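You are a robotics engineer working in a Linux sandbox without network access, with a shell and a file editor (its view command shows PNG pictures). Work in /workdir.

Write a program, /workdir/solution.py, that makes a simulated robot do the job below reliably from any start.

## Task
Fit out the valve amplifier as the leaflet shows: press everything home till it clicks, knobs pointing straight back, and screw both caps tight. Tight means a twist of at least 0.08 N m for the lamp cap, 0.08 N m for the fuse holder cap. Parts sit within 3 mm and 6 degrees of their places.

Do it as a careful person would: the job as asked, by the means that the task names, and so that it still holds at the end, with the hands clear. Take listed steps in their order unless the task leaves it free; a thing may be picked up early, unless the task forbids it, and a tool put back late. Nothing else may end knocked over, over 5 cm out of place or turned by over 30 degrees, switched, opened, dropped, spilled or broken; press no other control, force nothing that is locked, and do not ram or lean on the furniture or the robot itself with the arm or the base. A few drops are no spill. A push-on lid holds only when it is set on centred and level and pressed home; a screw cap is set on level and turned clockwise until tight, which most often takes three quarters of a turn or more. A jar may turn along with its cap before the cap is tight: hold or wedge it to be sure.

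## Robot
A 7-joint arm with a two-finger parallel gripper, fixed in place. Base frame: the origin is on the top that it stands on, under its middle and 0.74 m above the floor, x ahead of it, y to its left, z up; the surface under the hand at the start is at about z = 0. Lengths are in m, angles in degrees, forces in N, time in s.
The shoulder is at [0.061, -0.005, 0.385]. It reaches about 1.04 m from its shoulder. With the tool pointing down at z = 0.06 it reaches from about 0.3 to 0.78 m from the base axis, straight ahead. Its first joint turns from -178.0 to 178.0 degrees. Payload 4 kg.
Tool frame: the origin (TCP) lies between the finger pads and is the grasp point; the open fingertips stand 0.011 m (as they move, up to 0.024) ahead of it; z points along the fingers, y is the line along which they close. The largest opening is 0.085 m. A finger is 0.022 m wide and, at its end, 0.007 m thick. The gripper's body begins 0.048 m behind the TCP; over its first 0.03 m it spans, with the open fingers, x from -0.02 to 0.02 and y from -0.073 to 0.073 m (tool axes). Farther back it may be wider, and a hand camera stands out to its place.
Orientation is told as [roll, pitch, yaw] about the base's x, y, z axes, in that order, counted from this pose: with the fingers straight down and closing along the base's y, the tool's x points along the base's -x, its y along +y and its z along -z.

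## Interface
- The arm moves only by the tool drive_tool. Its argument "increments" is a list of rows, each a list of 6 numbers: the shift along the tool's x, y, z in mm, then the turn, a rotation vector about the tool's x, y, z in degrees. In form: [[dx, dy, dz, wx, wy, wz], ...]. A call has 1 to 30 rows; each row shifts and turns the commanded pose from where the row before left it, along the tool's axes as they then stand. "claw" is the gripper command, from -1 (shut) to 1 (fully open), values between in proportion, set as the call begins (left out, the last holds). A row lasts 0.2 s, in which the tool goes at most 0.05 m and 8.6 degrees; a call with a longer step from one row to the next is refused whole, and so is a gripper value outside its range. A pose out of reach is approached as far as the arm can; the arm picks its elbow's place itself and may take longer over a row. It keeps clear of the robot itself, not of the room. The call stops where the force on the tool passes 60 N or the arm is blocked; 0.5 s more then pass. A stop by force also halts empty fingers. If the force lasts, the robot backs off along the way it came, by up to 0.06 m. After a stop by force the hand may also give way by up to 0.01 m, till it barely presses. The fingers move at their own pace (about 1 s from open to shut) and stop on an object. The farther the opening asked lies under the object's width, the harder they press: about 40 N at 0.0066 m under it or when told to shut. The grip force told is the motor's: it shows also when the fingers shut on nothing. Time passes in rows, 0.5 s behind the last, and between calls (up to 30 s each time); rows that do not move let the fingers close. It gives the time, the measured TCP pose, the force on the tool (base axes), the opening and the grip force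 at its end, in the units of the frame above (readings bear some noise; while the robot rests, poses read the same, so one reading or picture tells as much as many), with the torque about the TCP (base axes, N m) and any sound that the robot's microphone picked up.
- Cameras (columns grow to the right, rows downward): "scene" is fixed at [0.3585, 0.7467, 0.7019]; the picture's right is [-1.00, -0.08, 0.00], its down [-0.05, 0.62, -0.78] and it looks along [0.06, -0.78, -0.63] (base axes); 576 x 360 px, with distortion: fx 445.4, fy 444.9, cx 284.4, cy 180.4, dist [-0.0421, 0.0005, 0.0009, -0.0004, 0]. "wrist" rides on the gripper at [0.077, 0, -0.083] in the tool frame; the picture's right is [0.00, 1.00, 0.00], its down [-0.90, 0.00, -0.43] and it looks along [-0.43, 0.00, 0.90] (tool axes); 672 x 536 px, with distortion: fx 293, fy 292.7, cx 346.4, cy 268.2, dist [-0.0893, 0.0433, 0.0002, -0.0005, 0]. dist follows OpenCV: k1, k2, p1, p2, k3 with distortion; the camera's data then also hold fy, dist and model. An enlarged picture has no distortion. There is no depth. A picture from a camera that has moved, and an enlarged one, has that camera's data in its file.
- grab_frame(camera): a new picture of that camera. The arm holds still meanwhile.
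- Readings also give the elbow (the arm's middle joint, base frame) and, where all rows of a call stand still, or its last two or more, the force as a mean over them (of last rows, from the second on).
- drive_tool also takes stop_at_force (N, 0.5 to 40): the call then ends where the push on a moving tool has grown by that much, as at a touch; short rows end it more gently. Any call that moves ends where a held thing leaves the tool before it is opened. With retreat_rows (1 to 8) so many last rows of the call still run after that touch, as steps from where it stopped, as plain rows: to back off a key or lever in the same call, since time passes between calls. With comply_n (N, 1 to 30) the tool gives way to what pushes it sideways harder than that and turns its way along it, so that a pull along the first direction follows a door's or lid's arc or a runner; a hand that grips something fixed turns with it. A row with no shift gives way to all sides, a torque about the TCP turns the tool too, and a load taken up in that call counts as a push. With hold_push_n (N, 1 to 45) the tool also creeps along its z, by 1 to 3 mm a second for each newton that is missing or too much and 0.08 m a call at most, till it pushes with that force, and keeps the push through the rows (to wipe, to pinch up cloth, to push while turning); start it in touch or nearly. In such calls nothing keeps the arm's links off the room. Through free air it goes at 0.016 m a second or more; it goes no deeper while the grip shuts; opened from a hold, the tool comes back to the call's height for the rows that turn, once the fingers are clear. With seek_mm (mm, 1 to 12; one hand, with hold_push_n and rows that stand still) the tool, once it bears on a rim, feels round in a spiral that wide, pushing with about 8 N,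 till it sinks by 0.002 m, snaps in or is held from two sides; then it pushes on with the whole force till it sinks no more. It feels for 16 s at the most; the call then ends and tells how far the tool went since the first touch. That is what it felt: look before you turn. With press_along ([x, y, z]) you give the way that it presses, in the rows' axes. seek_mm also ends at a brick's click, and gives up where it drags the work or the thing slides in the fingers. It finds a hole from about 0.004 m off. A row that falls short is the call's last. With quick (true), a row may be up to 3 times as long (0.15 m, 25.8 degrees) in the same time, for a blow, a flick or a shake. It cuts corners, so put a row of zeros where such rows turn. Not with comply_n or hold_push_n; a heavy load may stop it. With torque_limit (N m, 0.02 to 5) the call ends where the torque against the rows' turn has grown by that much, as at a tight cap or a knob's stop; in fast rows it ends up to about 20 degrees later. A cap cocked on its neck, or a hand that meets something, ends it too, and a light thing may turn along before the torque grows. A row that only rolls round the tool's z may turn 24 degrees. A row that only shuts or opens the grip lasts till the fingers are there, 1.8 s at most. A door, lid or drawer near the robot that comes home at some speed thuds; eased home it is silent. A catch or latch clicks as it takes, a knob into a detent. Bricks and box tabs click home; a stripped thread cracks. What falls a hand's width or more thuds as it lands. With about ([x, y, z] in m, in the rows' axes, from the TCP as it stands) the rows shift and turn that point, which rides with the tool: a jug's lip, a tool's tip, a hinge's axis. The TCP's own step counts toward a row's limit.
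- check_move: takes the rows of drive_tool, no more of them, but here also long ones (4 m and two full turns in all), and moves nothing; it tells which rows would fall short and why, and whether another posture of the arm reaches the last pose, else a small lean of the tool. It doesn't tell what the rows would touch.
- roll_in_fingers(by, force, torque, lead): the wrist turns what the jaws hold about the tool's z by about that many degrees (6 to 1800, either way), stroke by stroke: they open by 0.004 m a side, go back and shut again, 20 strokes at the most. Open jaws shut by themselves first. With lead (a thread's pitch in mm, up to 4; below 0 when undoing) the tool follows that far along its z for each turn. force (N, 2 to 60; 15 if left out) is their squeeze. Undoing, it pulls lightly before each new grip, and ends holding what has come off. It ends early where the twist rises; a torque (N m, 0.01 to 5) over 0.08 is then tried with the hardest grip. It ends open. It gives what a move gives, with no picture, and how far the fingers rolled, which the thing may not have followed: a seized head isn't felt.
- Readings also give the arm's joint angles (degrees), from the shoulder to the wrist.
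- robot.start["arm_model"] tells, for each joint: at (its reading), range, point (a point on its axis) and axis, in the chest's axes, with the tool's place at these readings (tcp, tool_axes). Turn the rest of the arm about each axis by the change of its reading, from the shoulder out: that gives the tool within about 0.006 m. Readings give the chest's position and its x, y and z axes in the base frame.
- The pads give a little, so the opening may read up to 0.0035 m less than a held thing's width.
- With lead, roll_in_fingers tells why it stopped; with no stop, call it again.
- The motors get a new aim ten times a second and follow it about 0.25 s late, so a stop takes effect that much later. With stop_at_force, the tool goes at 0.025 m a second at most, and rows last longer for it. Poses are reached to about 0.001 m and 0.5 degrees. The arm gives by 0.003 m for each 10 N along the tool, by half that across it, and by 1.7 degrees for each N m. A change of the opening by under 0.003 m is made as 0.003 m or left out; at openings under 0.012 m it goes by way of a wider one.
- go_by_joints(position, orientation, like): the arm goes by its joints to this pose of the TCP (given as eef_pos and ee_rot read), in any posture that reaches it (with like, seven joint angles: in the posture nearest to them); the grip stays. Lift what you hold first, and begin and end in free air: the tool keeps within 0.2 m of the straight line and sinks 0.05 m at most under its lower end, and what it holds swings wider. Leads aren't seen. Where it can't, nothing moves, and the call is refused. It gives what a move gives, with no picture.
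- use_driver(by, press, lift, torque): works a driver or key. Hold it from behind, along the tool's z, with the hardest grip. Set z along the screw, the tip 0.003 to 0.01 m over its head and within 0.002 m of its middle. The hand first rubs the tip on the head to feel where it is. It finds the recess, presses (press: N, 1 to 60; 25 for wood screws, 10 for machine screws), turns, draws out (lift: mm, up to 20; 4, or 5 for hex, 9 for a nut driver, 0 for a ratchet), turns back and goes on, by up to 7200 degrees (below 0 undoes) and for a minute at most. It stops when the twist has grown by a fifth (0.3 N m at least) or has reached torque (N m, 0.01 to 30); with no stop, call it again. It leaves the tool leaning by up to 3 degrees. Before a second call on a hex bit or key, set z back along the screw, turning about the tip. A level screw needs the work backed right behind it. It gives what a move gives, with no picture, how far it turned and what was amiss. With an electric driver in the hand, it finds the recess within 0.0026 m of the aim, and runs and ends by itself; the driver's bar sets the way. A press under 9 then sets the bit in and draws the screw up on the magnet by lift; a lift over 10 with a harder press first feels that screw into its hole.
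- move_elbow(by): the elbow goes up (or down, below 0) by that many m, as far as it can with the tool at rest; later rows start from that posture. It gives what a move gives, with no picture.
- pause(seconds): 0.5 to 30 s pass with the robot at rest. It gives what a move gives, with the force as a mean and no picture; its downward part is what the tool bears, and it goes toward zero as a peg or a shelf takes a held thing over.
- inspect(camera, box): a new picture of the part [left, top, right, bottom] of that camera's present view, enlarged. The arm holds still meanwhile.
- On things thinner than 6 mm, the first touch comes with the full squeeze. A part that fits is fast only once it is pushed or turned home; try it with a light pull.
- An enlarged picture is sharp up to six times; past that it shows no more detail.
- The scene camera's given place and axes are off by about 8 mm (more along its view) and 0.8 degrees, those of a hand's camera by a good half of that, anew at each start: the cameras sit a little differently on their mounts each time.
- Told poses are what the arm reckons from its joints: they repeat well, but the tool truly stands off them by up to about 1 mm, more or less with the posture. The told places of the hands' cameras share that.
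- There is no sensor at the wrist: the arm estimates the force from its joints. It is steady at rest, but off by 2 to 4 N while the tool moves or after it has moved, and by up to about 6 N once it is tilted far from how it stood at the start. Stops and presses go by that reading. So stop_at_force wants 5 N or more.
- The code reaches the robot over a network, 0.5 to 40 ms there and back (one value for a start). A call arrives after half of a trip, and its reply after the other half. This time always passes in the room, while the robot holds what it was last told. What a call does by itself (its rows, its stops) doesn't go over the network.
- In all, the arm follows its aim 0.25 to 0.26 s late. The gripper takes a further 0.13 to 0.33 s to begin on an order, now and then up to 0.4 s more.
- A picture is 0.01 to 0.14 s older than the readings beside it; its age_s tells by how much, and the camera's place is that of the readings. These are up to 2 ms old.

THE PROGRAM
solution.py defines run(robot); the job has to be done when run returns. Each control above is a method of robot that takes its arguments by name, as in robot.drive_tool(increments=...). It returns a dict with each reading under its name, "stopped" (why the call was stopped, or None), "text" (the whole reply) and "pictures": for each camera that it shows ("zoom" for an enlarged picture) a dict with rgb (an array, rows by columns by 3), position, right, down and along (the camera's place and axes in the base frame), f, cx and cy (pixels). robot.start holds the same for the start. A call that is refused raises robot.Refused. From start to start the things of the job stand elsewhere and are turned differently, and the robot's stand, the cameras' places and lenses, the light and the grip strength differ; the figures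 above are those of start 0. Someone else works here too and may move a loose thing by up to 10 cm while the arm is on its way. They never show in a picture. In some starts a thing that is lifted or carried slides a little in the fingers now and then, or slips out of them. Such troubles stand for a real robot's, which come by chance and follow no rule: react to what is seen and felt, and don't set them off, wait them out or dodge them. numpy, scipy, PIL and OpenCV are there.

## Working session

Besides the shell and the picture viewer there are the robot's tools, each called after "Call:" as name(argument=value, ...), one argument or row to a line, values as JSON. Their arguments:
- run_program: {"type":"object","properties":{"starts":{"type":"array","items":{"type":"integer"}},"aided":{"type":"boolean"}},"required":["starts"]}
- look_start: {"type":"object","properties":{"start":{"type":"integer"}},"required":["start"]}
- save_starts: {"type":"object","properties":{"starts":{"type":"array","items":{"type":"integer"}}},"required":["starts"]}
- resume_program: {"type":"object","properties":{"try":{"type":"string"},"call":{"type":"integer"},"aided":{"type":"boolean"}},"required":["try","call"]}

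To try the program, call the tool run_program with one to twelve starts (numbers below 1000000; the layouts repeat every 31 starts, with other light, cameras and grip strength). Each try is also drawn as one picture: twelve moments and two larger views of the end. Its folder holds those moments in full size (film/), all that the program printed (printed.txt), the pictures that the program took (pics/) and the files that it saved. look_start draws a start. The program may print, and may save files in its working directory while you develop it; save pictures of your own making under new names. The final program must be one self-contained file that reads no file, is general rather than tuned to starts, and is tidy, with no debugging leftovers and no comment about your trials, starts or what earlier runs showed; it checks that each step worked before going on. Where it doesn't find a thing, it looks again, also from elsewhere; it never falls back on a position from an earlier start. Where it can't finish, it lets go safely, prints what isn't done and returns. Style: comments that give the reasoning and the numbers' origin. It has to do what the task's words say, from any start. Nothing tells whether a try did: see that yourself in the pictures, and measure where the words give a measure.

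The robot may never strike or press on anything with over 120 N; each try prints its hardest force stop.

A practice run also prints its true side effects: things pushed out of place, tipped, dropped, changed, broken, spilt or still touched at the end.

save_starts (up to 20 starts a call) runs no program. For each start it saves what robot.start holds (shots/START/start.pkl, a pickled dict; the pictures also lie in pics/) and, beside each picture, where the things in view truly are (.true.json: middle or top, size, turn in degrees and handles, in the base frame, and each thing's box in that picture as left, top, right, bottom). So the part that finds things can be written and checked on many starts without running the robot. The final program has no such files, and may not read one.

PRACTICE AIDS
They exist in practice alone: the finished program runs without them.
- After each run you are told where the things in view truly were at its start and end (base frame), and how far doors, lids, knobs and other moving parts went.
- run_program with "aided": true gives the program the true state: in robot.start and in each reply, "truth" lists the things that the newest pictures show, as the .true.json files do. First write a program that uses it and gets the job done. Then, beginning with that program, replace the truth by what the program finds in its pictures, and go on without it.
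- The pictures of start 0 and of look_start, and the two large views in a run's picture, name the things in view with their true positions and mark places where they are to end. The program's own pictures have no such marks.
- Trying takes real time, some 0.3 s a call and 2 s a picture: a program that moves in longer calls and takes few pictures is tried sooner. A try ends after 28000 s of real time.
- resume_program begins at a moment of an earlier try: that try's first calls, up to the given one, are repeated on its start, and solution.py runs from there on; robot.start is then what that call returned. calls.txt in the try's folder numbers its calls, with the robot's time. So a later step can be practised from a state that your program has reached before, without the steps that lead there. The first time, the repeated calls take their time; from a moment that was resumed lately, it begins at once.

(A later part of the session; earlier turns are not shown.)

```bash
cd /workdir; cat src/70_survey.py src/90_job.py
```

```text
# --------------------------------------------------------------------------------------
# Surveying the bench
# --------------------------------------------------------------------------------------

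CALIBRATED, FIXTURE_SEEN = 0.55, 0.42  # shares of edges that tell a true fit from a chance one
WORTH_A_LOOK = 0.04  # the score below which a rough sighting is a chance one
CLOSE_RADIUS = 0.125  # of the ball that a close-up of an area takes in: a whole tray
# Large parts are sought first, so that they are not taken for small ones.
SEARCH_ORDER = (RECTIFIER, POWER, SHIELD, PREAMP, LAMP_CAP, KNOB, FUSE_CAP, BULB, FUSE)


class Surveyor:
    """Keeps the bench's record true to what the wrist camera sees."""

    def __init__(self, mover):
        self.mover, self.arm, self.bench = mover, mover.arm, mover.bench

    def find_chassis(self):
        """Finds the chassis from high up, calibrates the camera on it, and finds the leaflet."""
        bench = self.bench
        for side in (15, 55, -25, 95, -65):
            middle = SHOULDER * [1, 1, 0] + 0.3 * heading(side)
            with contextlib.suppress(Trouble):
                self.mover.look(middle, 0.62, slanted(5, side), dips=[-12])
            overview = self.arm.picture()
            pose, support = search_fixture([overview], CHASSIS, Plan(middle, 0.45, 3 * MM), bench.level)
            if support > FIXTURE_SEEN:
                bench.move(CHASSIS, pose)
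                if pictures := self.calibrate():
                    bench.leaflet = search_leaflet([overview] + pictures, bench.row()) or bench.leaflet
                    return
        raise Trouble("the chassis was not found")

    def calibrate(self):
        """Rolling the tool shows the camera's offset across it, leaning shows the offset along it.
        Gives the pictures taken, or None if they don't agree."""
        bench, row, pictures, tools = self.bench, self.bench.row(), [], []
        for along, slant, side, roll in ((-60, 30, 180, -100), (0, 10, 0, -100), (60, 30, 0, 0),
                                         (0, 22, -90, 0), (-60, 30, 180, 100), (60, 25, 0, 100)):
            point = row.place(np.array([along, -15, CHASSIS.top]) * MM)
            sides = row.yaw + side + np.array([0, -30, 30, -60, 60])
            spins = bearing(point - SHOULDER) + 180 + roll + np.array([0, -20, 20, -40, 40])
            with contextlib.suppress(Trouble):
                self.mover.look(point, 0.28, slanted(slant, sides), spins)
                pictures.append(self.arm.picture())
                tools.append(self.arm.tool)
        if len(pictures) < 4:
            return None
        mount_error, pose, support = calibrate(pictures, bench.poses[CHASSIS], bench.part_solids())
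        if support < CALIBRATED:
            return None
        bench.move(CHASSIS, pose)
        bench.level = pose.pos[2]
        plate = np.vstack([picture.colours(CHASSIS.face(pose)) for picture in pictures])
        self.arm.align(stacked(tools), stacked([picture.told for picture in pictures]))
        self.arm.calibration.mount_error = mount_error
        self.arm.calibration.plate_rgb = tuple(np.median(plate, 0))
        return pictures

    def views(self, point, radius, distance, slant, bearings, wide=True):
        """Wide pictures and close-ups of the ball about a point, from each of the bearings."""
        wides, closes = [], []
        for side in bearings:
            try:
                self.mover.look(point, distance, slanted(slant, side + np.array([0, -20, 20])))
            except Dropped:
                raise
            except Trouble:
                continue
            wides += [self.arm.picture()] if wide else []
            closes.append(self.arm.close_up(point, radius))
        return wides, closes

    def missing(self):
        """How many parts of each kind are not accounted for."""
        known = self.bench.parts + [self.mover.load] * bool(self.mover.load)
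        return (collections.Counter(seat.kind for seat in SEATS)
                - collections.Counter(part.kind for part in known))

    def places(self):
        """Where to look for things: beside the chassis's ends, on it, and then all around it."""
        for fixture, x in ((RACK, -0.32), (TRAY, 0.32)):
            yield self.bench.poses[fixture].pos if fixture in self.bench.poses else self.bench.row().place([x, 0, 0])
        for x, y in ((0, 0), (0.5, -0.1), (-0.5, -0.1), (0.3, -0.22), (-0.3, -0.22), (0.3, 0.25), (-0.3, 0.25)):
            point = self.bench.row().place([x, y, 0])
            out = (point - SHOULDER) * [1, 1, 0]
            yield point + unit(out) * max(0, 0.25 - norm(out))  # nearer, the arm hides too much

    def search(self, first=None, needed=None, side=45):
        """Looks at one area after another till a part of the needed kind is known, or all parts."""
        areas = []
        for point in itertools.chain([] if first is None else [first], self.places()):
            if areas and (not self.missing() or self.bench.loose(needed)):
                break
            if all(norm((point - plan.middle)[:2]) > 0.05 for _, plan in areas):
                areas += self.study(point, side)
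            if RACK in self.bench.poses and TRAY in self.bench.poses:
                self.find_strays([area for area in areas if area[0]])
                areas = [([], plan) for _, plan in areas]

    def study(self, point, side):
        """Looks at an area from four sides, beginning with this one, and checks the fixtures and the
        parts that belong there. Gives a list of the areas looked at: their pictures and their plans."""
        bench = self.bench
        point = np.r_[point[:2], bench.level + 0.015]
        wide, close = self.views(point, CLOSE_RADIUS, 0.31, 19, bench.row().yaw + side + np.arange(0, 360, 90))
        plan = Plan(point, 0.26, 2 * MM)
        if len(wide) < 2:
            return []
        moved = [fixture for fixture in (CHASSIS, RACK, TRAY) if self.locate(fixture, plan, wide, close)]
        for part in [part for part in bench.parts if not part.seat]:
            pictures = sharpest(close, part.middle)
            if len(pictures) > 2 and not self.confirm(part, pictures, lean=2):
                bench.parts.remove(part)
        for fixture in (RACK, TRAY):
            if fixture in bench.poses and norm((bench.poses[fixture].pos - point)[:2]) < 0.05:
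                self.check_store(fixture, close)
        areas = [(wide + close, plan)]
        for fixture in moved:
            if norm((bench.poses[fixture].pos - point)[:2]) >= 0.05:
                areas += self.study(bench.poses[fixture].pos, side)
        return areas

    def locate(self, fixture, plan, wide, close):
        """Updates a fixture's pose if the pictures should show it. Tells whether it is newly there."""
        bench, old = self.bench, self.bench.poses.get(fixture)
        if old and norm((old.pos - plan.middle)[:2]) > 0.12 + max(fixture.size) / 2 * MM:
            return False
        others = [solid for other, pose in bench.poses.items() if other is not fixture
                  for solid in other.solids(pose)] + bench.part_solids()
        pose, support = fit_fixture(wide, fixture, old, others) if old else (None, 0)
        anew = support < FIXTURE_SEEN or face_share(wide, fixture, pose) < 0.4
        if anew:
            pose, support = search_fixture(wide, fixture, plan, bench.level, others)
            if support < FIXTURE_SEEN:
                if fixture is CHASSIS:
                    self.find_chassis()
                return False
            if old and abs(wrap(pose.yaw - old.yaw)) > 90:  # the outline is alike both ways round
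                pose = pose @ HALF_TURN
        if norm((pose.pos - plan.middle)[:2]) < 0.05:
            pose = fit_fixture(close, fixture, pose, others, shift=1)[0]
        bench.move(fixture, pose)
        return anew

    def check_store(self, fixture, pictures):
        """Looks for missing parts where they are kept. On first sight these also show which way
        round the fixture stands."""
        bench, trials = self.bench, []
        first_sight = not any(part.kind is seat.kind for part in bench.parts
                              for seat in STORES if seat.fixture is fixture)
        for pose in [bench.poses[fixture], bench.poses[fixture] @ HALF_TURN][:1 + first_sight]:
            bench.poses[fixture] = pose
            seats = [seat for seat in STORES
                     if seat.fixture is fixture and self.missing()[seat.kind] and bench.vacant(seat)]
            # Parts lean a little in their holes, the slimmer the more.
            trials.append((pose, [fit_part(pictures, seat.kind, bench.place(seat, seat.home), bench.things(),
                                           lean=0.3 + (seat.mouth - seat.home) / seat.kind.radius)
                                  for seat in seats]))
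        bench.poses[fixture], sightings = max(trials, key=lambda trial: sum(s.score for s in trial[1]))
        for sighting in sorted(sightings, key=lambda s: -s.certainty):
            # Fits to empty places in a store stay under 0.15, those to parts in them reach 0.4.
            if sighting.certainty > 0.28 and self.missing()[sighting.part.kind]:
                bench.parts.append(sighting.part)
                self.read_pointer(sighting.part, pictures)

    def find_strays(self, areas):
        """Finds missing parts anywhere in the areas, then notes what else lies there."""
        bench = self.bench
        for kind in SEARCH_ORDER:
            if not self.missing()[kind]:
                continue
            sightings = [s for area in areas for s in TintMap(*area, bench).sightings(kind)]
            for sighting in sorted(sightings, key=lambda s: -s.score)[:self.missing()[kind] + 2]:
                taken = distance_to(bench.part_solids(), sighting.part.middle) < 0
                if self.missing()[kind] and sighting.score > WORTH_A_LOOK and not taken:
                    self.examine(sighting.part)
        for pictures, plan in areas:
            tint_map = TintMap(pictures, plan, bench)
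            bench.clutter = [old for old in bench.clutter if norm(old.plan.middle - plan.middle) > 0.1]
            bench.clutter.append(Clutter(tint_map))
            bench.bare |= tint_map.bare()

    def close_views(self, part):
        """Close-ups of a part toward both its ends and from its side, or else from higher up,
        till three show it clear of the cloth."""
        along = bearing(part.pose.axis) if part.lying else self.bench.row().yaw
        pictures, hull = [], part.pose.place(part.kind.hull)
        for slant, side in ((35, 0), (35, 90), (35, 180), (35, 270), (16, 290), (16, 160), (16, 70), (16, 0)):
            if sum(picture.veiled(hull).mean() < 0.3 for picture in pictures) < 3:
                pictures += self.views(part.middle, 0.02 + part.kind.length / 2 * MM, 0.29 - slant * MM,
                                       slant, [along + side], wide=False)[1]
        return pictures

    def examine(self, part):
        """Takes close looks at what may be a part, and notes it if it is one."""
        pictures, others, sighting = self.close_views(part), self.bench.things(), Sighting(part, 0, 0)
        for _ in range(2):  # from a poor start, the fit needs a second round
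            if sighting.certainty < 0.6:
                sighting = fit_either_way(pictures, part.kind, sighting.part.pose, self.bench, others, thorough=True)
        if sighting.certainty > 0.46 and len(pictures) > 1:  # a plug in the cable case reaches 0.42
            part = sighting.part
            if part.kind.hole:
                part.pose = max(part.pose, end_for_end(part.kind, part.pose),
                                key=lambda pose: hole_shown(pictures, part.kind, pose, others))
            self.bench.parts.append(part)
            self.read_pointer(part, pictures)

    def check_seat(self, seat):
        """Notes a part that has got into its seat unseen, as by slipping out of the fingers there."""
        bench = self.bench
        pictures = self.close_views(Part(seat.kind, bench.place(seat, seat.snug)))
        sighting = max((fit_part(pictures, seat.kind, bench.place(seat, height), bench.things(), 1, 1.5, 2)
                        for height in np.arange(seat.home, seat.snug + 8, 3)), key=lambda s: s.score)
        if sighting.sure:
            sighting.part.seat = seat
            bench.parts.append(sighting.part)
            self.read_pointer(sighting.part, pictures)

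    def confirm(self, part, pictures, **spreads):
        """Whether the pictures show a known part about where it should be; refines its pose if so."""
        sighting = fit_part(pictures, part.kind, part.pose, self.bench.things(part), **spreads)
        if sighting.sure:
            part.pose = sighting.part.pose
            self.read_pointer(part, pictures)
        return sighting.sure

    def glance(self, part, **spreads):
        """The same from where the hand is or, if something stands in the way, from where nothing does.
        A part that isn't seen from several sides either is struck from the record."""
        points = part.pose.place(part.kind.hull)
        points, others = points[points[:, 2] > part.middle[2]], self.bench.things(part)
        if in_sight(others, points, self.arm.eye).mean() < 0.6:
            ways = np.vstack([slanted(slant, range(0, 360, 30)) for slant in (10, 25)])
            shares = np.array([in_sight(others, points, part.middle + 0.25 * way).mean() for way in ways])
            self.mover.look(part.middle, 0.25, ways[shares > shares.max() - 0.1], dips=[-14])
        picture = self.arm.close_up(part.middle, 0.015 + part.kind.length / 2 * MM)
        if not (self.confirm(part, [picture], **spreads)
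                or self.confirm(part, self.close_views(part), shift=3, rise=1, lean=3, swing=8)):
            self.bench.parts.remove(part)
            raise Trouble(f"the {part.kind.name} is not where it should be", part.middle)

    @staticmethod
    def read_pointer(part, pictures):
        if part.kind is KNOB:
            poses = (along_pointer(picture, part.pose) for picture in sharpest(pictures, part.top))
            part.pose = next(filter(None, poses), part.pose)


# --------------------------------------------------------------------------------------
# The job
# --------------------------------------------------------------------------------------

POINTER_WITHIN = 5.0  # degrees: the task's 6, less the error of measuring


class Job:
    MOST_MOVES = 24  # for one seat, retries included

    def __init__(self, robot):
        self.arm, self.bench = Arm(robot), Bench()
        self.mover, self.planner = Mover(self.arm, self.bench), Planner(self.bench)
        self.surveyor = Surveyor(self.mover)
        self.handler = Handler(self.surveyor, self.planner)
        self.plans = []  # functions that give the goals for the part in the hand, try by try
        self.done = []

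    def run(self):
        self.surveyor.find_chassis()
        self.surveyor.search()
        for seat in SEATS:
            self.fill(seat)
            self.done.append(seat)

    def fill(self, seat):
        """Makes one move after another till the seat's part is in it and fast."""
        trouble, self.planner.failed, self.planner.detours = None, [], 0
        for _ in range(self.MOST_MOVES):
            try:
                if trouble:
                    last, trouble = trouble, None
                    self.recover(last, seat)
                elif self.mover.load:
                    self.unload()
                elif part := self.bench.occupant(seat):
                    if self.fasten(part):
                        return
                else:
                    self.fetch(seat)
            except Trouble as error:
                print(f"{seat.kind.name}: {error}")
                trouble = error
                if isinstance(error, Dropped):
                    self.mover.load = None
        raise Hopeless(f"gave up on the {seat.kind.name}")

    def recover(self, trouble, seat):
        if not self.mover.load and self.arm.width < 0.06:
            self.mover.rise()
            self.arm.open_to(FULLY_OPEN)
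        if self.mover.load:
            self.handler.measure_held()
        if trouble.place is None:
            return
        at_seat = norm((trouble.place - self.bench.place(seat, 0).pos)[:2]) < 0.07
        if at_seat and self.surveyor.missing()[seat.kind] and not self.bench.occupant(seat):
            self.mover.rise()
            self.surveyor.check_seat(seat)
            if self.bench.occupant(seat):
                return
        self.surveyor.search(trouble.place, seat.kind)

    def fetch(self, seat):
        for side in (45, 0, 22):  # each search looks from other sides
            if not self.bench.loose(seat.kind):
                self.surveyor.search(needed=seat.kind, side=side)
        if not self.bench.loose(seat.kind):
            raise Hopeless(f"no {seat.kind.name} is to be seen")
        planner = self.planner
        transfer = (planner.next_transfer(seat, AWKWARD) or planner.clearing_transfer(seat.kind)
                    or planner.next_transfer(seat, 2 * AWKWARD))
        if not transfer:
            raise Trouble(f"the fingers cannot get at the {seat.kind.name}", self.bench.loose(seat.kind)[0].middle)
        if transfer.goals:
            self.handler.pick(transfer)
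            self.plans = [lambda: transfer.goals]
            if transfer.goals[0].seat is seat:  # a second try, wherever the chassis may be by then
                self.plans.append(lambda: planner.seat_goals(seat))
            else:
                planner.detours += 1
        else:
            self.handler.drag(transfer)

    def unload(self):
        """Puts the held part where it was meant to go. If that has failed, the part may have been
        misjudged, so it is put down anywhere and examined afresh."""
        if self.plans:
            self.handler.put(self.plans.pop(0)())
        else:
            held = self.handler.held()
            part = self.handler.put(self.planner.standing_goals(held) + self.planner.lying_goals(held))
            self.bench.parts.remove(part)
            self.surveyor.examine(part)

    def fasten(self, part):
        """Does the next thing that a seated part needs; tells whether it needs no more."""
        seat, handler = part.seat, self.handler
        if seat.kind in CAPS:
            if not handler.screw_tight(part):
                raise Trouble("the cap does not get tight")
        elif seat.snug > seat.home and not part.clicked:
            handler.press_on_top(part)
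            if not part.clicked:  # it counts as loose again, so it is taken out and set in anew
                part.seat = None
                raise Trouble(f"the {seat.kind.name} does not click", part.middle)
        else:
            return self.check_pointer(part) if seat.kind is KNOB else True
        part.pose = Pose(self.bench.place(seat, seat.home).pos, part.pose.rot)
        if seat.kind is KNOB or not part.clicked:
            self.surveyor.glance(part, shift=0.5, rise=1)
        return seat.kind in CAPS

    def check_pointer(self, part):
        """A knob that points amiss counts as loose again, so that it is pulled off and put on anew."""
        if abs(wrap(self.bench.place(part.seat, 0).yaw - part.pose.yaw)) > POINTER_WITHIN:
            part.seat, part.clicked = None, False
        return part.clicked

    def finish(self):
        """Leaves nothing in the hand, and the hand well clear."""
        self.plans = []
        for step in (self.unload, self.handler.put_down_here):
            if self.mover.load:
                with contextlib.suppress(Trouble):
                    step()
        with contextlib.suppress(Trouble):
            self.mover.rise(0.25)
        for seat in SEATS:
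            if seat not in self.done:
                print(f"not done: the {seat.kind.name} at {seat.at}")


def run(robot):
    job = Job(robot)
    try:
        job.run()
    except (Trouble, Hopeless) as trouble:
        print(trouble)
    job.finish()
```

```bash
cd /workdir; cat src/80_handling.py dev/dev.py
```

```text
# --------------------------------------------------------------------------------------
# Handling parts
# --------------------------------------------------------------------------------------

TOUCH, DRAGGING = 7.0, 6.0  # N; the force reading wanders by up to 4 N while the arm moves
# Parts slide in the fingers from about 35 N on, so harder pushes are made on their tops.
PUSHES_IN_HAND, PUSHES_ON_TOP = (16, 26), (20, 32, 45)
THREAD_PITCH, THREAD_ANGLE = 0.75 * MM, 1040  # both caps get tight just short of three turns
TIGHT = 0.1  # N m in three strokes running: the task's 0.08, and half the error of one reading


class Handler:
    """Takes parts, puts them down, presses them home and turns them."""

    def __init__(self, surveyor, planner):
        self.surveyor, self.planner = surveyor, planner
        self.mover, self.arm, self.bench = surveyor.mover, surveyor.arm, surveyor.bench
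        self.width = 0.0  # of the part in the hand

    def opening(self, tool, width, part):
        """The widest opening, up to 6 mm a side, that brings the fingers no nearer to other things."""
        widths = width + 2 * np.arange(LEAST_MARGIN, 6.1 * MM, MM)
        tools = tool.shifted(np.zeros((len(widths), 3)))
        gaps = hand_gaps(self.bench.solids(part) + self.bench.clutter, tools, widths, 3 * MM, -np.inf)
        return widths[gaps > gaps[0] - 0.3 * MM].max()

    @staticmethod
    def stand_off(tool, part):
        """From a grip, the way to where the fingers are well over the part; in the pads' plane."""
        closing = tool.rot[:, 1]
        way = unit(UP - closing[2] * closing)
        top = part.pose.place(part.kind.hull)[:, 2].max()
        return way * max(0.04, top + 0.022 - tool.place([0, 0, tip_reach(0)])[2]) / way[2]

    def approach(self, tool, way):
        """Goes to `way` off a pose of the tool, which counts as failed if the arm can't get there."""
        try:
            self.mover.travel(tool.shifted(way))
        except Trouble:
            self.planner.failed.append(tool)
            raise

    def feel_to(self, tool, way):
        """Comes along `way` to a pose that should be free, ready to stop at a touch."""
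        arm = self.arm
        for short, step in ((12, 5), (5, 4), (0, 3)):  # each leg makes up the last one's error
            pose = tool.shifted(short * MM * unit(way))
            if arm.glide(pose, step * MM, stop_at_force=TOUCH) and norm(arm.tool.pos - pose.pos) > 2.5 * MM:
                arm.glide(tool.shifted(way), 0.01)
                self.planner.failed.append(tool)
                raise Trouble("the fingers met something", tool.pos)

    def sound(self, tool, part):
        """A slim part that lies there leaves the fingertips no room for the 1 mm that heights are
        off, so they feel for what it lies on. Corrects the part's height and the hand's."""
        arm, bench, hand = self.arm, self.bench, self.mover.balls()
        drops = np.arange(0, 4.6, 0.1) * MM
        gap = drops[clearance(bench.slabs(), tool.shifted(-np.outer(drops, UP)), hand) < 0].min(initial=1)
        if gap == 1 or clearance(bench.solids(part), tool.shifted(-UP * gap)[None], hand)[0] < -0.2 * MM:
            return
        arm.glide(tool.shifted(-UP * (gap + 4 * MM)), 1.5 * MM, stop_at_force=TOUCH)
        error = np.clip(arm.tool.pos[2] + gap - tool.pos[2], -2.5 * MM, 2.5 * MM)
        resting = bench.lay_down(part.kind, part.middle, bearing(part.pose.axis))
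        rise = Part(part.kind, resting).middle[2] + error - part.middle[2]
        part.pose = part.pose.shifted(UP * rise)
        # A little deeper than planned is surer, but the tips reach out by 0.4 mm as they shut.
        arm.settle(tool.shifted(UP * max(rise - MM, error - gap + 0.4 * MM)))

    def grip(self, tool, width, part):
        """Shuts the fingers on a part, and checks by their opening that they hold it."""
        opening = self.arm.width
        self.arm.open_to(width - 13 * MM)  # the full squeeze, but they cannot snap shut on losing it
        if not -3.5 * MM < self.arm.width - width < 2.5 * MM:  # the pads give by up to 3.5 mm
            self.arm.open_to(opening)
            self.arm.glide(self.arm.tool.shifted(self.stand_off(tool, part)), 0.01)
            self.planner.failed.append(tool)
            raise Trouble(f"the fingers did not get hold of the {part.kind.name}", part.middle)

    def hover(self, transfer, opening):
        """Goes over a part and checks its place. Gives the tool's pose on it, and the way out."""
        part, before = transfer.part, transfer.part.pose
        tool = before @ transfer.grip
        way = self.stand_off(tool, part)
        self.arm.open_to(opening)
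        self.approach(tool, way)
        self.surveyor.glance(part, rise=0.15, lean=0.3, swing=3)
        if norm(part.pose.pos - before.pos) > 3 * MM:
            raise Trouble(f"the {part.kind.name} has shifted")
        if not self.arm.is_at(tool.shifted(way)):
            self.approach(tool, way)
        tool = tool.turned(least_turn(before.axis, part.pose.axis), before.pos)
        return tool.shifted(part.pose.pos - before.pos), way

    def drag(self, transfer):
        """The fingertips grip better than the bench does, so the part goes along with them."""
        arm, part = self.arm, transfer.part
        tool, way = self.hover(transfer, transfer.width)
        self.feel_to(tool.shifted(UP * MM), way)
        arm.push_down(DRAGGING, rest=6)
        rows = straight_way(arm.tool, arm.tool.shifted(transfer.drag), 0.004)
        arm.push_down(DRAGGING, list(rows), stop_at_force=15)
        arm.glide(arm.tool.shifted(way), 0.01)
        part.pose = part.pose.shifted(transfer.drag)
        self.planner.failed.append(tool)  # in case that it has stayed behind
        self.surveyor.glance(part, shift=3, swing=10)

    def pick(self, transfer):
        arm, part = self.arm, transfer.part
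        tool, way = self.hover(transfer, self.opening(part.pose @ transfer.grip, transfer.width, part))
        self.feel_to(tool, way)
        if part.lying:
            self.sound(tool, part)
        self.grip(tool, transfer.width, part)
        self.bench.parts.remove(part)
        self.mover.load, self.width = self.centred(Part(part.kind, arm.tool.inverse() @ part.pose)), transfer.width
        arm.glide(arm.tool.shifted(UP * 0.02), 0.005)
        self.check_held()

    @staticmethod
    def centred(load):
        """The pads draw a part to their middle, and square to them."""
        along = abs(load.pose.axis[1]) > 0.7
        square = load.pose.axis * ([0, 1, 0] if along else [1, 0, 1])
        load.pose = load.pose.turned(least_turn(load.pose.axis, square), load.middle)
        load.pose = load.pose.shifted(-Y * load.middle[1])
        return load

    def check_held(self):
        if self.arm.width < self.width - 4 * MM:
            raise Dropped("the part slipped out of the fingers", self.arm.tool.pos)

    def measure_held(self):
        """Looks at how the part now sits in the fingers."""
        arm, load = self.arm, self.mover.load
        self.check_held()
        if abs(load.pose.axis[1]) > 0.7:  # held by its ends, which the pads hide
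            return
        picture = arm.close_up(arm.tool.place(load.middle), 0.012 + load.kind.length / 2 * MM, 0.5 * MM)
        height = load.pose.local(UP * (tip_reach(self.width) - 5 * MM))[2]
        sighting = fit_held(picture, load, np.clip(height, 0, load.kind.length * MM), self.bench.things())
        part = sighting.part if sighting.sure else self.held()
        self.surveyor.read_pointer(part, [picture])
        load.pose = arm.tool.inverse() @ part.pose

    def aim(self, tool, goal):
        """The pose nearest to this one of the tool that has the held part right at the goal."""
        load = self.mover.load
        if goal.keyed:
            return goal.pose @ load.pose.inverse()
        tool = tool.turned(least_turn((tool @ load.pose).axis, goal.pose.axis), tool.pos)
        return tool.shifted(goal.pose.pos - (tool @ load.pose).pos)

    def held(self):
        return Part(self.mover.load.kind, self.arm.tool @ self.mover.load.pose)

    def put(self, goals):
        """Brings the held part to the best of the goals, lets go of it there, and gives it."""
        arm = self.arm
        goal, tool = self.planner.placing(self.mover.load, self.width, goals)
        clicks = arm.clicks
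        if goal.seat:
            self.insert(goal, tool)
        else:
            self.set_down(goal, tool)
        part = self.held()
        if goal.seat:  # it drops in as far as it goes by itself, or stays where it was pushed
            part.clicked = arm.clicks > clicks
            foot = (part.pose.pos[2] - self.bench.level) / MM
            height = goal.seat.home if part.clicked else np.clip(foot + 1, goal.seat.home, goal.seat.snug)
            upright = part.pose.turned(least_turn(part.pose.axis, UP), part.pose.pos)
            part.pose = Pose(self.bench.place(goal.seat, height).pos, upright.rot)
            part.seat = goal.seat if goal.seat.fixture is CHASSIS else None
        self.release(part)
        return part

    def put_down_here(self):
        """As a last resort, lowers the held part onto whatever is below it."""
        arm = self.arm
        arm.glide(arm.tool.shifted(UP * (self.bench.level - arm.tool.pos[2])), 0.005, stop_at_force=TOUCH)
        self.release(self.held())

    def release(self, part):
        arm, tool = self.arm, self.arm.tool
        arm.open_to(self.opening(tool, self.width, None))
        self.mover.load = None
        self.bench.parts.append(part)
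        arm.glide(tool.shifted(self.stand_off(tool, part)), 0.01)
        if part.kind is KNOB or not part.clicked:  # a click tells more than a picture does
            self.surveyor.glance(part, shift=1.5, rise=1 if part.seat else 0.15, lean=2, swing=6)

    def set_down(self, goal, tool):
        arm = self.arm
        self.approach(tool, UP * 0.025)
        self.measure_held()
        tool = self.aim(tool, goal)
        if not arm.glide(tool.shifted(UP * 5 * MM), 0.005, stop_at_force=TOUCH):
            arm.glide(tool.shifted(-UP * 5 * MM), 0.002, stop_at_force=TOUCH)
        if arm.tool.pos[2] > tool.pos[2] + 5 * MM:
            raise Trouble("something is in the way", goal.pose.pos)

    def refit(self, fixture):
        """Checks a fixture's place from close by, for it is loose. Gives the change in its pose."""
        bench, old, held = self.bench, self.bench.poses[fixture], self.held()
        picture = self.arm.picture()
        pose, support = fit_fixture([picture], fixture, old, bench.part_solids() + held.kind.solids(held.pose), 1.5)
        if support < 0.75 * FIXTURE_SEEN:
            raise Trouble(f"the {fixture.name} is not where it was", self.arm.tool.pos)
        bench.move(fixture, pose)
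        return pose @ old.inverse()

    def insert(self, goal, tool):
        """Lowers the held part into or onto a seat, and pushes it home if it has a click."""
        arm, seat = self.arm, goal.seat
        depth, slim = (goal.pose.pos[2] - self.bench.level) / MM, seat.kind in SLIM

        def aimed(height):
            return self.aim(tool, goal).shifted(UP * (height - depth) * MM)

        def foot():
            return (self.held().pose.pos[2] - self.bench.level) / MM

        def is_in():
            aside = norm((self.held().pose.pos - goal.pose.pos)[:2]) / MM
            needed = seat.mouth - seat.kind.length / 6 if slim else min(seat.snug + 2, seat.mouth - 1)
            return (foot() < needed and aside < 4.5
                    and angle_between(self.held().pose.axis, UP) < 12)

        self.approach(tool, UP * (seat.mouth + 14 - depth) * MM)
        self.measure_held()
        if seat.fixture is CHASSIS:
            goal = Goal(self.refit(CHASSIS) @ goal.pose, seat=seat)
        # Feeling for the hole would swivel a slim part in the fingers. That is rather set down anew,
        # each time shifted along the pads, the one way in which its place is unsure.
        along_pads = unit(np.cross(tool.rot[:, 1], UP))
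        for shift in (0, 0, 1.7, -1.7, 3.4, -3.4) if slim else (0, 0, 0):
            for over in (8, 3):
                arm.glide(aimed(seat.mouth + over).shifted(shift * MM * along_pads), 0.004)
            down = aimed(max(depth, seat.snug) - 0.5).shifted(shift * MM * along_pads)
            arm.glide(down, 0.003, stop_at_force=TOUCH)
            if not is_in() and not slim:
                arm.push_down(10, rest=2, seek_mm=3)
            if is_in() and slim:  # the hand also sinks if the part gives way in the fingers
                self.measure_held()
            if is_in():
                break
            arm.glide(arm.tool.shifted(UP * (seat.mouth + 12 - foot()) * MM), 0.005)
            self.measure_held()
        else:
            raise Trouble(f"the {seat.kind.name} does not go in")
        if goal.keyed:
            self.true_pointer(seat)
        if depth < seat.snug - 0.1:
            self.push_till_click(PUSHES_IN_HAND, lambda: foot() < seat.home - 2)

    def true_pointer(self, seat):
        """A knob that has clicked home no longer turns, so it is trued while loose on its shaft."""
        arm, snug = self.arm, self.bench.place(seat, seat.snug)
        for _ in range(3):
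            picture = arm.close_up(snug.place([0, 0, 0.01]), 0.02, 0.5 * MM)
            seen = along_pointer(picture, fit_part([picture], KNOB, snug, [], shift=0.7, rise=1, lean=1.5).part.pose)
            error = wrap(snug.yaw - seen.yaw) if seen else 0.0
            if abs(error) < 1.2:
                break
            arm.glide(arm.tool.turned(about(UP, np.clip(error, -15, 15)), snug.pos))
        self.mover.load.pose = arm.tool.inverse() @ snug

    def push_till_click(self, forces, too_deep):
        arm, clicks = self.arm, self.arm.clicks
        for force in forces:
            arm.push_down(force, rest=4)
            if arm.clicks > clicks or too_deep():
                break
        arm.push_down(3, rest=3)  # the arm is springy: ease off before letting go
        return arm.clicks > clicks

    def press_on_top(self, part):
        """Presses a seated part home with the shut fingertips."""
        arm = self.arm
        tilt, spin = grid([0, 8, -8, 15, -15, 22, -22, 30, -30, 37, -37], SPINS)
        # On a flat top, a leaning fingertip bears with its lower edge; that goes over the middle.
        aside = 9 * MM * np.sign(tilt) * (part.kind.radii[-1] > 5)
        tools = (Pose(part.top, about(UP, spin) @ POINTING_DOWN @ about(Y, tilt))
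                 @ Pose(np.outer(aside, X) - UP * tip_reach(0)))
        cost = self.planner.rate(tools, 0.0, part) + 4 * tilt_cost(tilt)
        if not np.isfinite(cost.min()):
            raise Trouble(f"the fingers cannot reach the top of the {part.kind.name}")
        tool = tools[cost.argmin()]
        arm.open_to(0)
        self.approach(tool, UP * 0.03)
        self.feel_to(tool.shifted(UP * 4 * MM), UP * 0.026)
        sunk = tool.pos[2] - (part.seat.snug - part.seat.home + 3) * MM
        arm.glide(tool.shifted(-UP * 4 * MM), 0.002, stop_at_force=TOUCH)
        part.clicked = self.push_till_click(PUSHES_ON_TOP, lambda: arm.tool.pos[2] < sunk)
        arm.glide(tool.shifted(UP * 0.045), 0.01)

    def screw_tight(self, part):
        """Screws a cap on, stroke by stroke, till the fingers slip on it.

        The tool leans where it must, so each stroke swings it about the cap's axis. The torque
        reading is off by 0.1 N m or so after a move, but steady at rest, so the twist on the cap is
        what it loses when the fingers open. Slipping pads give 0.2 to 0.4 N m."""
        arm, axis = self.arm, self.bench.place(part.seat, 0).pos
        start, width, sweep = self.planner.stroke(part, 105)
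        way = self.stand_off(start, part)
        opening = min(self.opening(start.turned(about(UP, -sweep * share), axis), width, part)
                      for share in (0, 0.5, 1))
        arm.open_to(opening)
        self.approach(start, way)
        self.feel_to(start, way)
        twists = []

        def swung(tool, first, last):
            angles = np.linspace(first, last, int(np.ceil(abs(last - first) / 7)) + 1)[1:]
            return [tool.turned(about(UP, -angle), axis) for angle in angles]

        def torque():
            return arm.reading["ft_torque"][2] + np.cross(arm.tool.pos - axis, arm.reading["ft_force"])[2]

        for turned in np.arange(0, 2 * THREAD_ANGLE, sweep):
            self.grip(start, width, part)
            if turned:
                arm.follow(swung(start, 0, sweep))
            else:  # pressed down at first, so that the thread takes
                arm.push_down(6, swung(arm.tool, 0, sweep))
                arm.push_down(2, rest=2)
            gripping = torque()
            arm.open_to(opening)
            if turned + sweep / 2 > THREAD_ANGLE:  # any earlier, a twist is a chance reading
                twists.append(gripping - torque())
            else:
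                start = start.shifted(-UP * THREAD_PITCH * sweep / 360)
            if tight := len(twists) > 2 and min(twists[-3:]) > TIGHT:
                break
            arm.follow(swung(start, sweep, 0))
            arm.settle(start, 0.6 * MM)
        arm.glide(arm.tool.shifted(way), 0.01)
        return tight




# ---------------- development wrapper ----------------
import pickle, time, sys, traceback
TN={'knob':'amplifier knob','fuse':'mains fuse','bulb':'pilot bulb','shield':'valve shield','rectifier':'rectifier valve'}
class Spy:
    def __init__(s, robot):
        s.r=robot; s.start=robot.start; s.Refused=robot.Refused; s.n=0; s.f=open('log.txt','w'); s.e=open('ev.txt','w'); s.last=robot.start; s.truth=[]; s.widths={}; s.truths={}
    def ev(s,*a):
        print(s.n,'t%.0f'%s.last['time'],*a,file=s.e,flush=True); print('   #',*a,file=s.f,flush=True)
    def __getattr__(s,name):
        def call(**k):
            s.n+=1
            try: r=getattr(s.r,name)(**k)
            except s.Refused as e:
                print(s.n,name,'REFUSED',e,file=s.f); raise
            if name in('grab_frame','inspect'):
                s.truth=r.get('truth',[]); s.widths[s.n]=s.last['width']; s.truths[s.n]=s.truth; print(s.n,name,file=s.f)
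            elif 'eef_pos' in r:
                s.last=r
                kk={a:(b if a!='increments' else len(b)) for a,b in k.items() if a not in('like','position','orientation','press_along')}
                kk=' '.join('%s=%s'%(a[:5],round(b,2)) for a,b in kk.items())
                print(s.n,name[:5],kk,'t',r['time'],np.round(np.array(r['eef_pos'])*1e3,1).tolist(),np.round(r['ee_rot']).astype(int).tolist(),'F',r['ft_force'],'Tz',r['ft_torque'][2],'w',round(r['width']*1e3,1),round(r['gripper_force']),'q',[round(x) for x in r['joint angles']],r.get('heard') or '',(r['stopped'] or '')[:70],file=s.f,flush=True)
                if r.get('heard') and 'snap' not in str(r['heard']): s.ev('HEARD',r['heard'])
                if r['stopped'] and 'as was asked' not in r['stopped']: s.ev('STOP',r['stopped'][:110])
            return r
        return call
def mm(v): return '(%s)'%' '.join('%.1f'%x for x in np.asarray(v)*1e3)
def pdesc(p): return '%s %s %s'%(p.kind.name,'(%d %d %d)'%tuple(p.middle*1e3),'up%.0f'%angle_between(p.pose.axis,UP) if p.upright else 'LY%.0f/%.0f'%(bearing(p.pose.axis),angle_between(p.pose.axis,UP)))
def terr(R,p):
    T=[t for t in R.truth if t['name']==TN.get(p.kind.name,p.kind.name)]
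    if not T: return ''
    t=min(T,key=lambda t:norm(t['centre']-p.middle)); d=p.middle-t['centre']
    return 'T%s/%s'%(mm(d),t['tilt']) if norm(d)<0.03 else ''
def snap(job,name):
    b=job.bench; pk=lambda P:(np.array(P.pos),np.array(P.rot)); c=job.arm.calibration
    pickle.dump(dict(parts=[(p.kind.name,pk(p.pose),SEATS.index(p.seat) if p.seat else None) for p in b.parts],poses={f.name:pk(p) for f,p in b.poses.items()},
      clutter=[(c_.plan.middle,c_.level,c_.aside) for c_ in b.clutter],level=b.level,bare=b.bare,leaflet=b.leaflet and pk(b.leaflet),err=pk(c.mount_error),mount=pk(c.mount),plate=c.plate_rgb,widths=job.arm.robot.widths,truths=job.arm.robot.truths if name=='end' else {},
      load=(job.mover.load.kind.name,pk(job.mover.load.pose)) if job.mover.load else None,tool=pk(job.arm.tool),failed=[pk(p) for p in job.planner.failed]),open(name+'.pkl','wb'))
def hook(owner,name,after=None,before=None):
    f=getattr(owner,name) if not isinstance(owner,dict) else owner[name]
    def g(*a,**k):
        c=before(*a,**k) if before else None
        r=f(*a,**k)
        if after: after(r,c,*a,**k)
        return r
    if isinstance(owner,dict): owner[name]=g
    else: setattr(owner,name,g)
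def run(robot):
    R=Spy(robot); job=Job(R); G=globals(); last={}; ev=R.ev; cpu=time.process_time(); troubles=[]
    def keep(key): return lambda r,c,*a,**k: last.__setitem__(key,r)
    for n in('fit_part','fit_either_way','fit_held','fit_fixture','along_pointer'): hook(G,n,keep(n))
    sc=lambda s:'%d/%d'%(s.edges*100,s.tints*100)
    hook(G,'calibrate',lambda r,c,*a:ev('calib',mm(r[0].pos),rotvec_of(r[0].rot).round(2),'chassis',mm(r[1].pos),'%.1f s%.2f'%(r[1].yaw,r[2])))
    hook(Arm,'align',lambda r,c,s,*a:ev('align',mm(s.offset),mm(s.calibration.mount.pos)))
    hook(Surveyor,'study',lambda r,c,s,p,side:ev('study',mm(p[:2]),'missing',{k.name:n for k,n in s.missing().items()}))
    hook(Surveyor,'locate',lambda r,c,s,f,*a:r and ev('located',f.name,mm(s.bench.poses[f].pos),'%.1f'%s.bench.poses[f].yaw))
    hook(Surveyor,'examine',lambda r,c,s,p:ev('examine',pdesc(last['fit_either_way'].part),sc(last['fit_either_way']),'ok' if last['fit_either_way'].sure else 'NO',terr(R,last['fit_either_way'].part)))
    hook(Surveyor,'search',lambda r,c,*a,**k:snap(job,'s%04d'%R.n))
    hook(Surveyor,'confirm',lambda r,c,s,p,P,**k:(len(P)==1 or not r or 'shift' in k) and ev(' glance%s'%(len(P) if len(P)>1 else ''),p.kind.name,sc(last['fit_part']),'d',mm(last['fit_part'].part.pose.pos-c.pos),'a%.1f'%angle_between(c.axis,last['fit_part'].part.pose.axis),'z%.1f'%(p.pose.pos[2]*1e3),
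         ('ptr %.1f%s'%(wrap(p.pose.yaw-job.bench.poses[CHASSIS].yaw-90),'' if last.get('along_pointer') else '?')) if p.kind is KNOB else '',terr(R,p),'' if r else 'FAIL'),lambda s,p,P,**k:p.pose)
    def tdesc(T):
        if not T: return None
        tool=T.part.pose@T.grip
        if not T.goals: return '%s c%.1f DRAG %s tilt%.0f'%(pdesc(T.part),T.cost,mm(T.drag),angle_between(tool.axis,-UP))
        g=T.goals[0]
        return '%s c%.1f %sa%.0f h%.0f tilt%.0f -> %s'%(pdesc(T.part),T.cost,'END ' if abs(T.grip.rot[2,1])>.7 else '',angle_between(T.grip.axis,-UP),T.grip.place([0,0,tip_reach(T.width)])[2]*1e3,angle_between(tool.axis,-UP),'seat' if g.seat and g.seat.fixture is CHASSIS else 'stand' if g.pose.axis[2]>.7 else 'lay')
    def planned(r,c,*a,**k):
        ev('PLAN',tdesc(r),'cpu%.0f'%(time.process_time()-c))
        if not r or r.cost>6: snap(job,'p%04d'%R.n)
    for n in('next_transfer','clearing_transfer'): hook(Planner,n,planned,lambda *a,**k:time.process_time())
    hook(Planner,'stroke',lambda r,c,*a:ev(' stroke tilt%.0f sweep%.0f'%(angle_between(r[0].axis,-UP),r[2])))
    hook(Handler,'grip',lambda r,c,s,tool,w,p:p.seat or ev(' grip w%.1f/%.1f f%.0f'%(s.arm.width*1e3,w*1e3,s.arm.reading['gripper_force']),'off',mm(tool.local(s.arm.tool.pos))))
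    hook(Handler,'sound',lambda r,c,s,tool,p:ev(' sound dz%.1f tool%.1f'%((p.middle[2]-c)*1e3,(s.arm.tool.pos[2]-tool.pos[2])*1e3)),lambda s,tool,p:p.middle[2])
    def held(r,c,s,**k):
        if 'fit_held' not in last: return
        S=last.pop('fit_held'); d=(s.arm.tool@c).inverse()@S.part.pose
        ev(' held',sc(S),'d',mm(S.part.pose.pos-(s.arm.tool@c).pos),'a%.1f'%angle_between(d.axis,UP),('spin%.1f%s'%((c.inverse()@s.mover.load.pose).yaw,'' if last.get('along_pointer') else '?')) if S.part.kind is KNOB else '','TAKEN' if norm(c.pos-s.mover.load.pose.pos)>1e-5 else '',terr(R,S.part))
    hook(Handler,'measure_held',held,lambda s,**k:s.mover.load.pose)
    hook(Handler,'refit',lambda r,c,s,f:ev(' refit s%.2f'%last['fit_fixture'][1],mm((r@c).pos-c.pos),'%.2f'%r.yaw),lambda s,f:s.bench.poses[f])
    hook(Handler,'insert',lambda r,c,s,g,t:ev(' inserted foot',mm(s.held().pose.pos-s.bench.place(g.seat,0).pos),'clicks',s.arm.clicks-c),lambda s,*a:s.arm.clicks)
    hook(Handler,'press_on_top',lambda r,c,s,p:ev(' top press',p.clicked))
    hook(Handler,'true_pointer',lambda r,c,s,seat:ev(' trued by %.1f'%wrap(s.arm.tool.yaw-c),'left',last['along_pointer'] and round(wrap(last['along_pointer'].yaw-s.bench.place(seat,0).yaw),1)),lambda s,seat:s.arm.tool.yaw)
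    hook(Mover,'cross_over',lambda r,c,s,g,q,f:r or ev(' NOCROSS',mm(g.pos),'tilt%.0f'%angle_between(g.axis,-UP),q.round(),s.arm.joints.round()))
    hook(Handler,'screw_tight',lambda r,c,s,p:ev(' screwed',r))
    def rec(s,t,seat): ev('TROUBLE',t); troubles.append('%d:%s'%(R.n,str(t)[:40])); snap(job,'t%04d'%R.n)
    hook(Job,'recover',None,rec)
    hook(Job,'fill',None,lambda s,seat:ev('== seat',SEATS.index(seat),seat.kind.name))
    G['print']=lambda *a,**k:__import__('builtins').print(*a,**k) if 'file' in k else None
    try:
        try: experiment(job,R) if "experiment" in G else job.run()
        except (Trouble,Hopeless) as t: ev('GAVE UP',t)
        job.finish()
    except Exception: ev('EXC',traceback.format_exc()); sys.stdout.write(traceback.format_exc()[-400:])
    snap(job,'end'); del G['print']
    print('done',len(job.done),'t%.0f'%R.last['time'],'cpu%.0f'%(time.process_time()-cpu),'calls',R.n,'rss',__import__('resource').getrusage(0).ru_maxrss//1024,len(troubles),'troubles',' | '.join(troubles[:3]))
```

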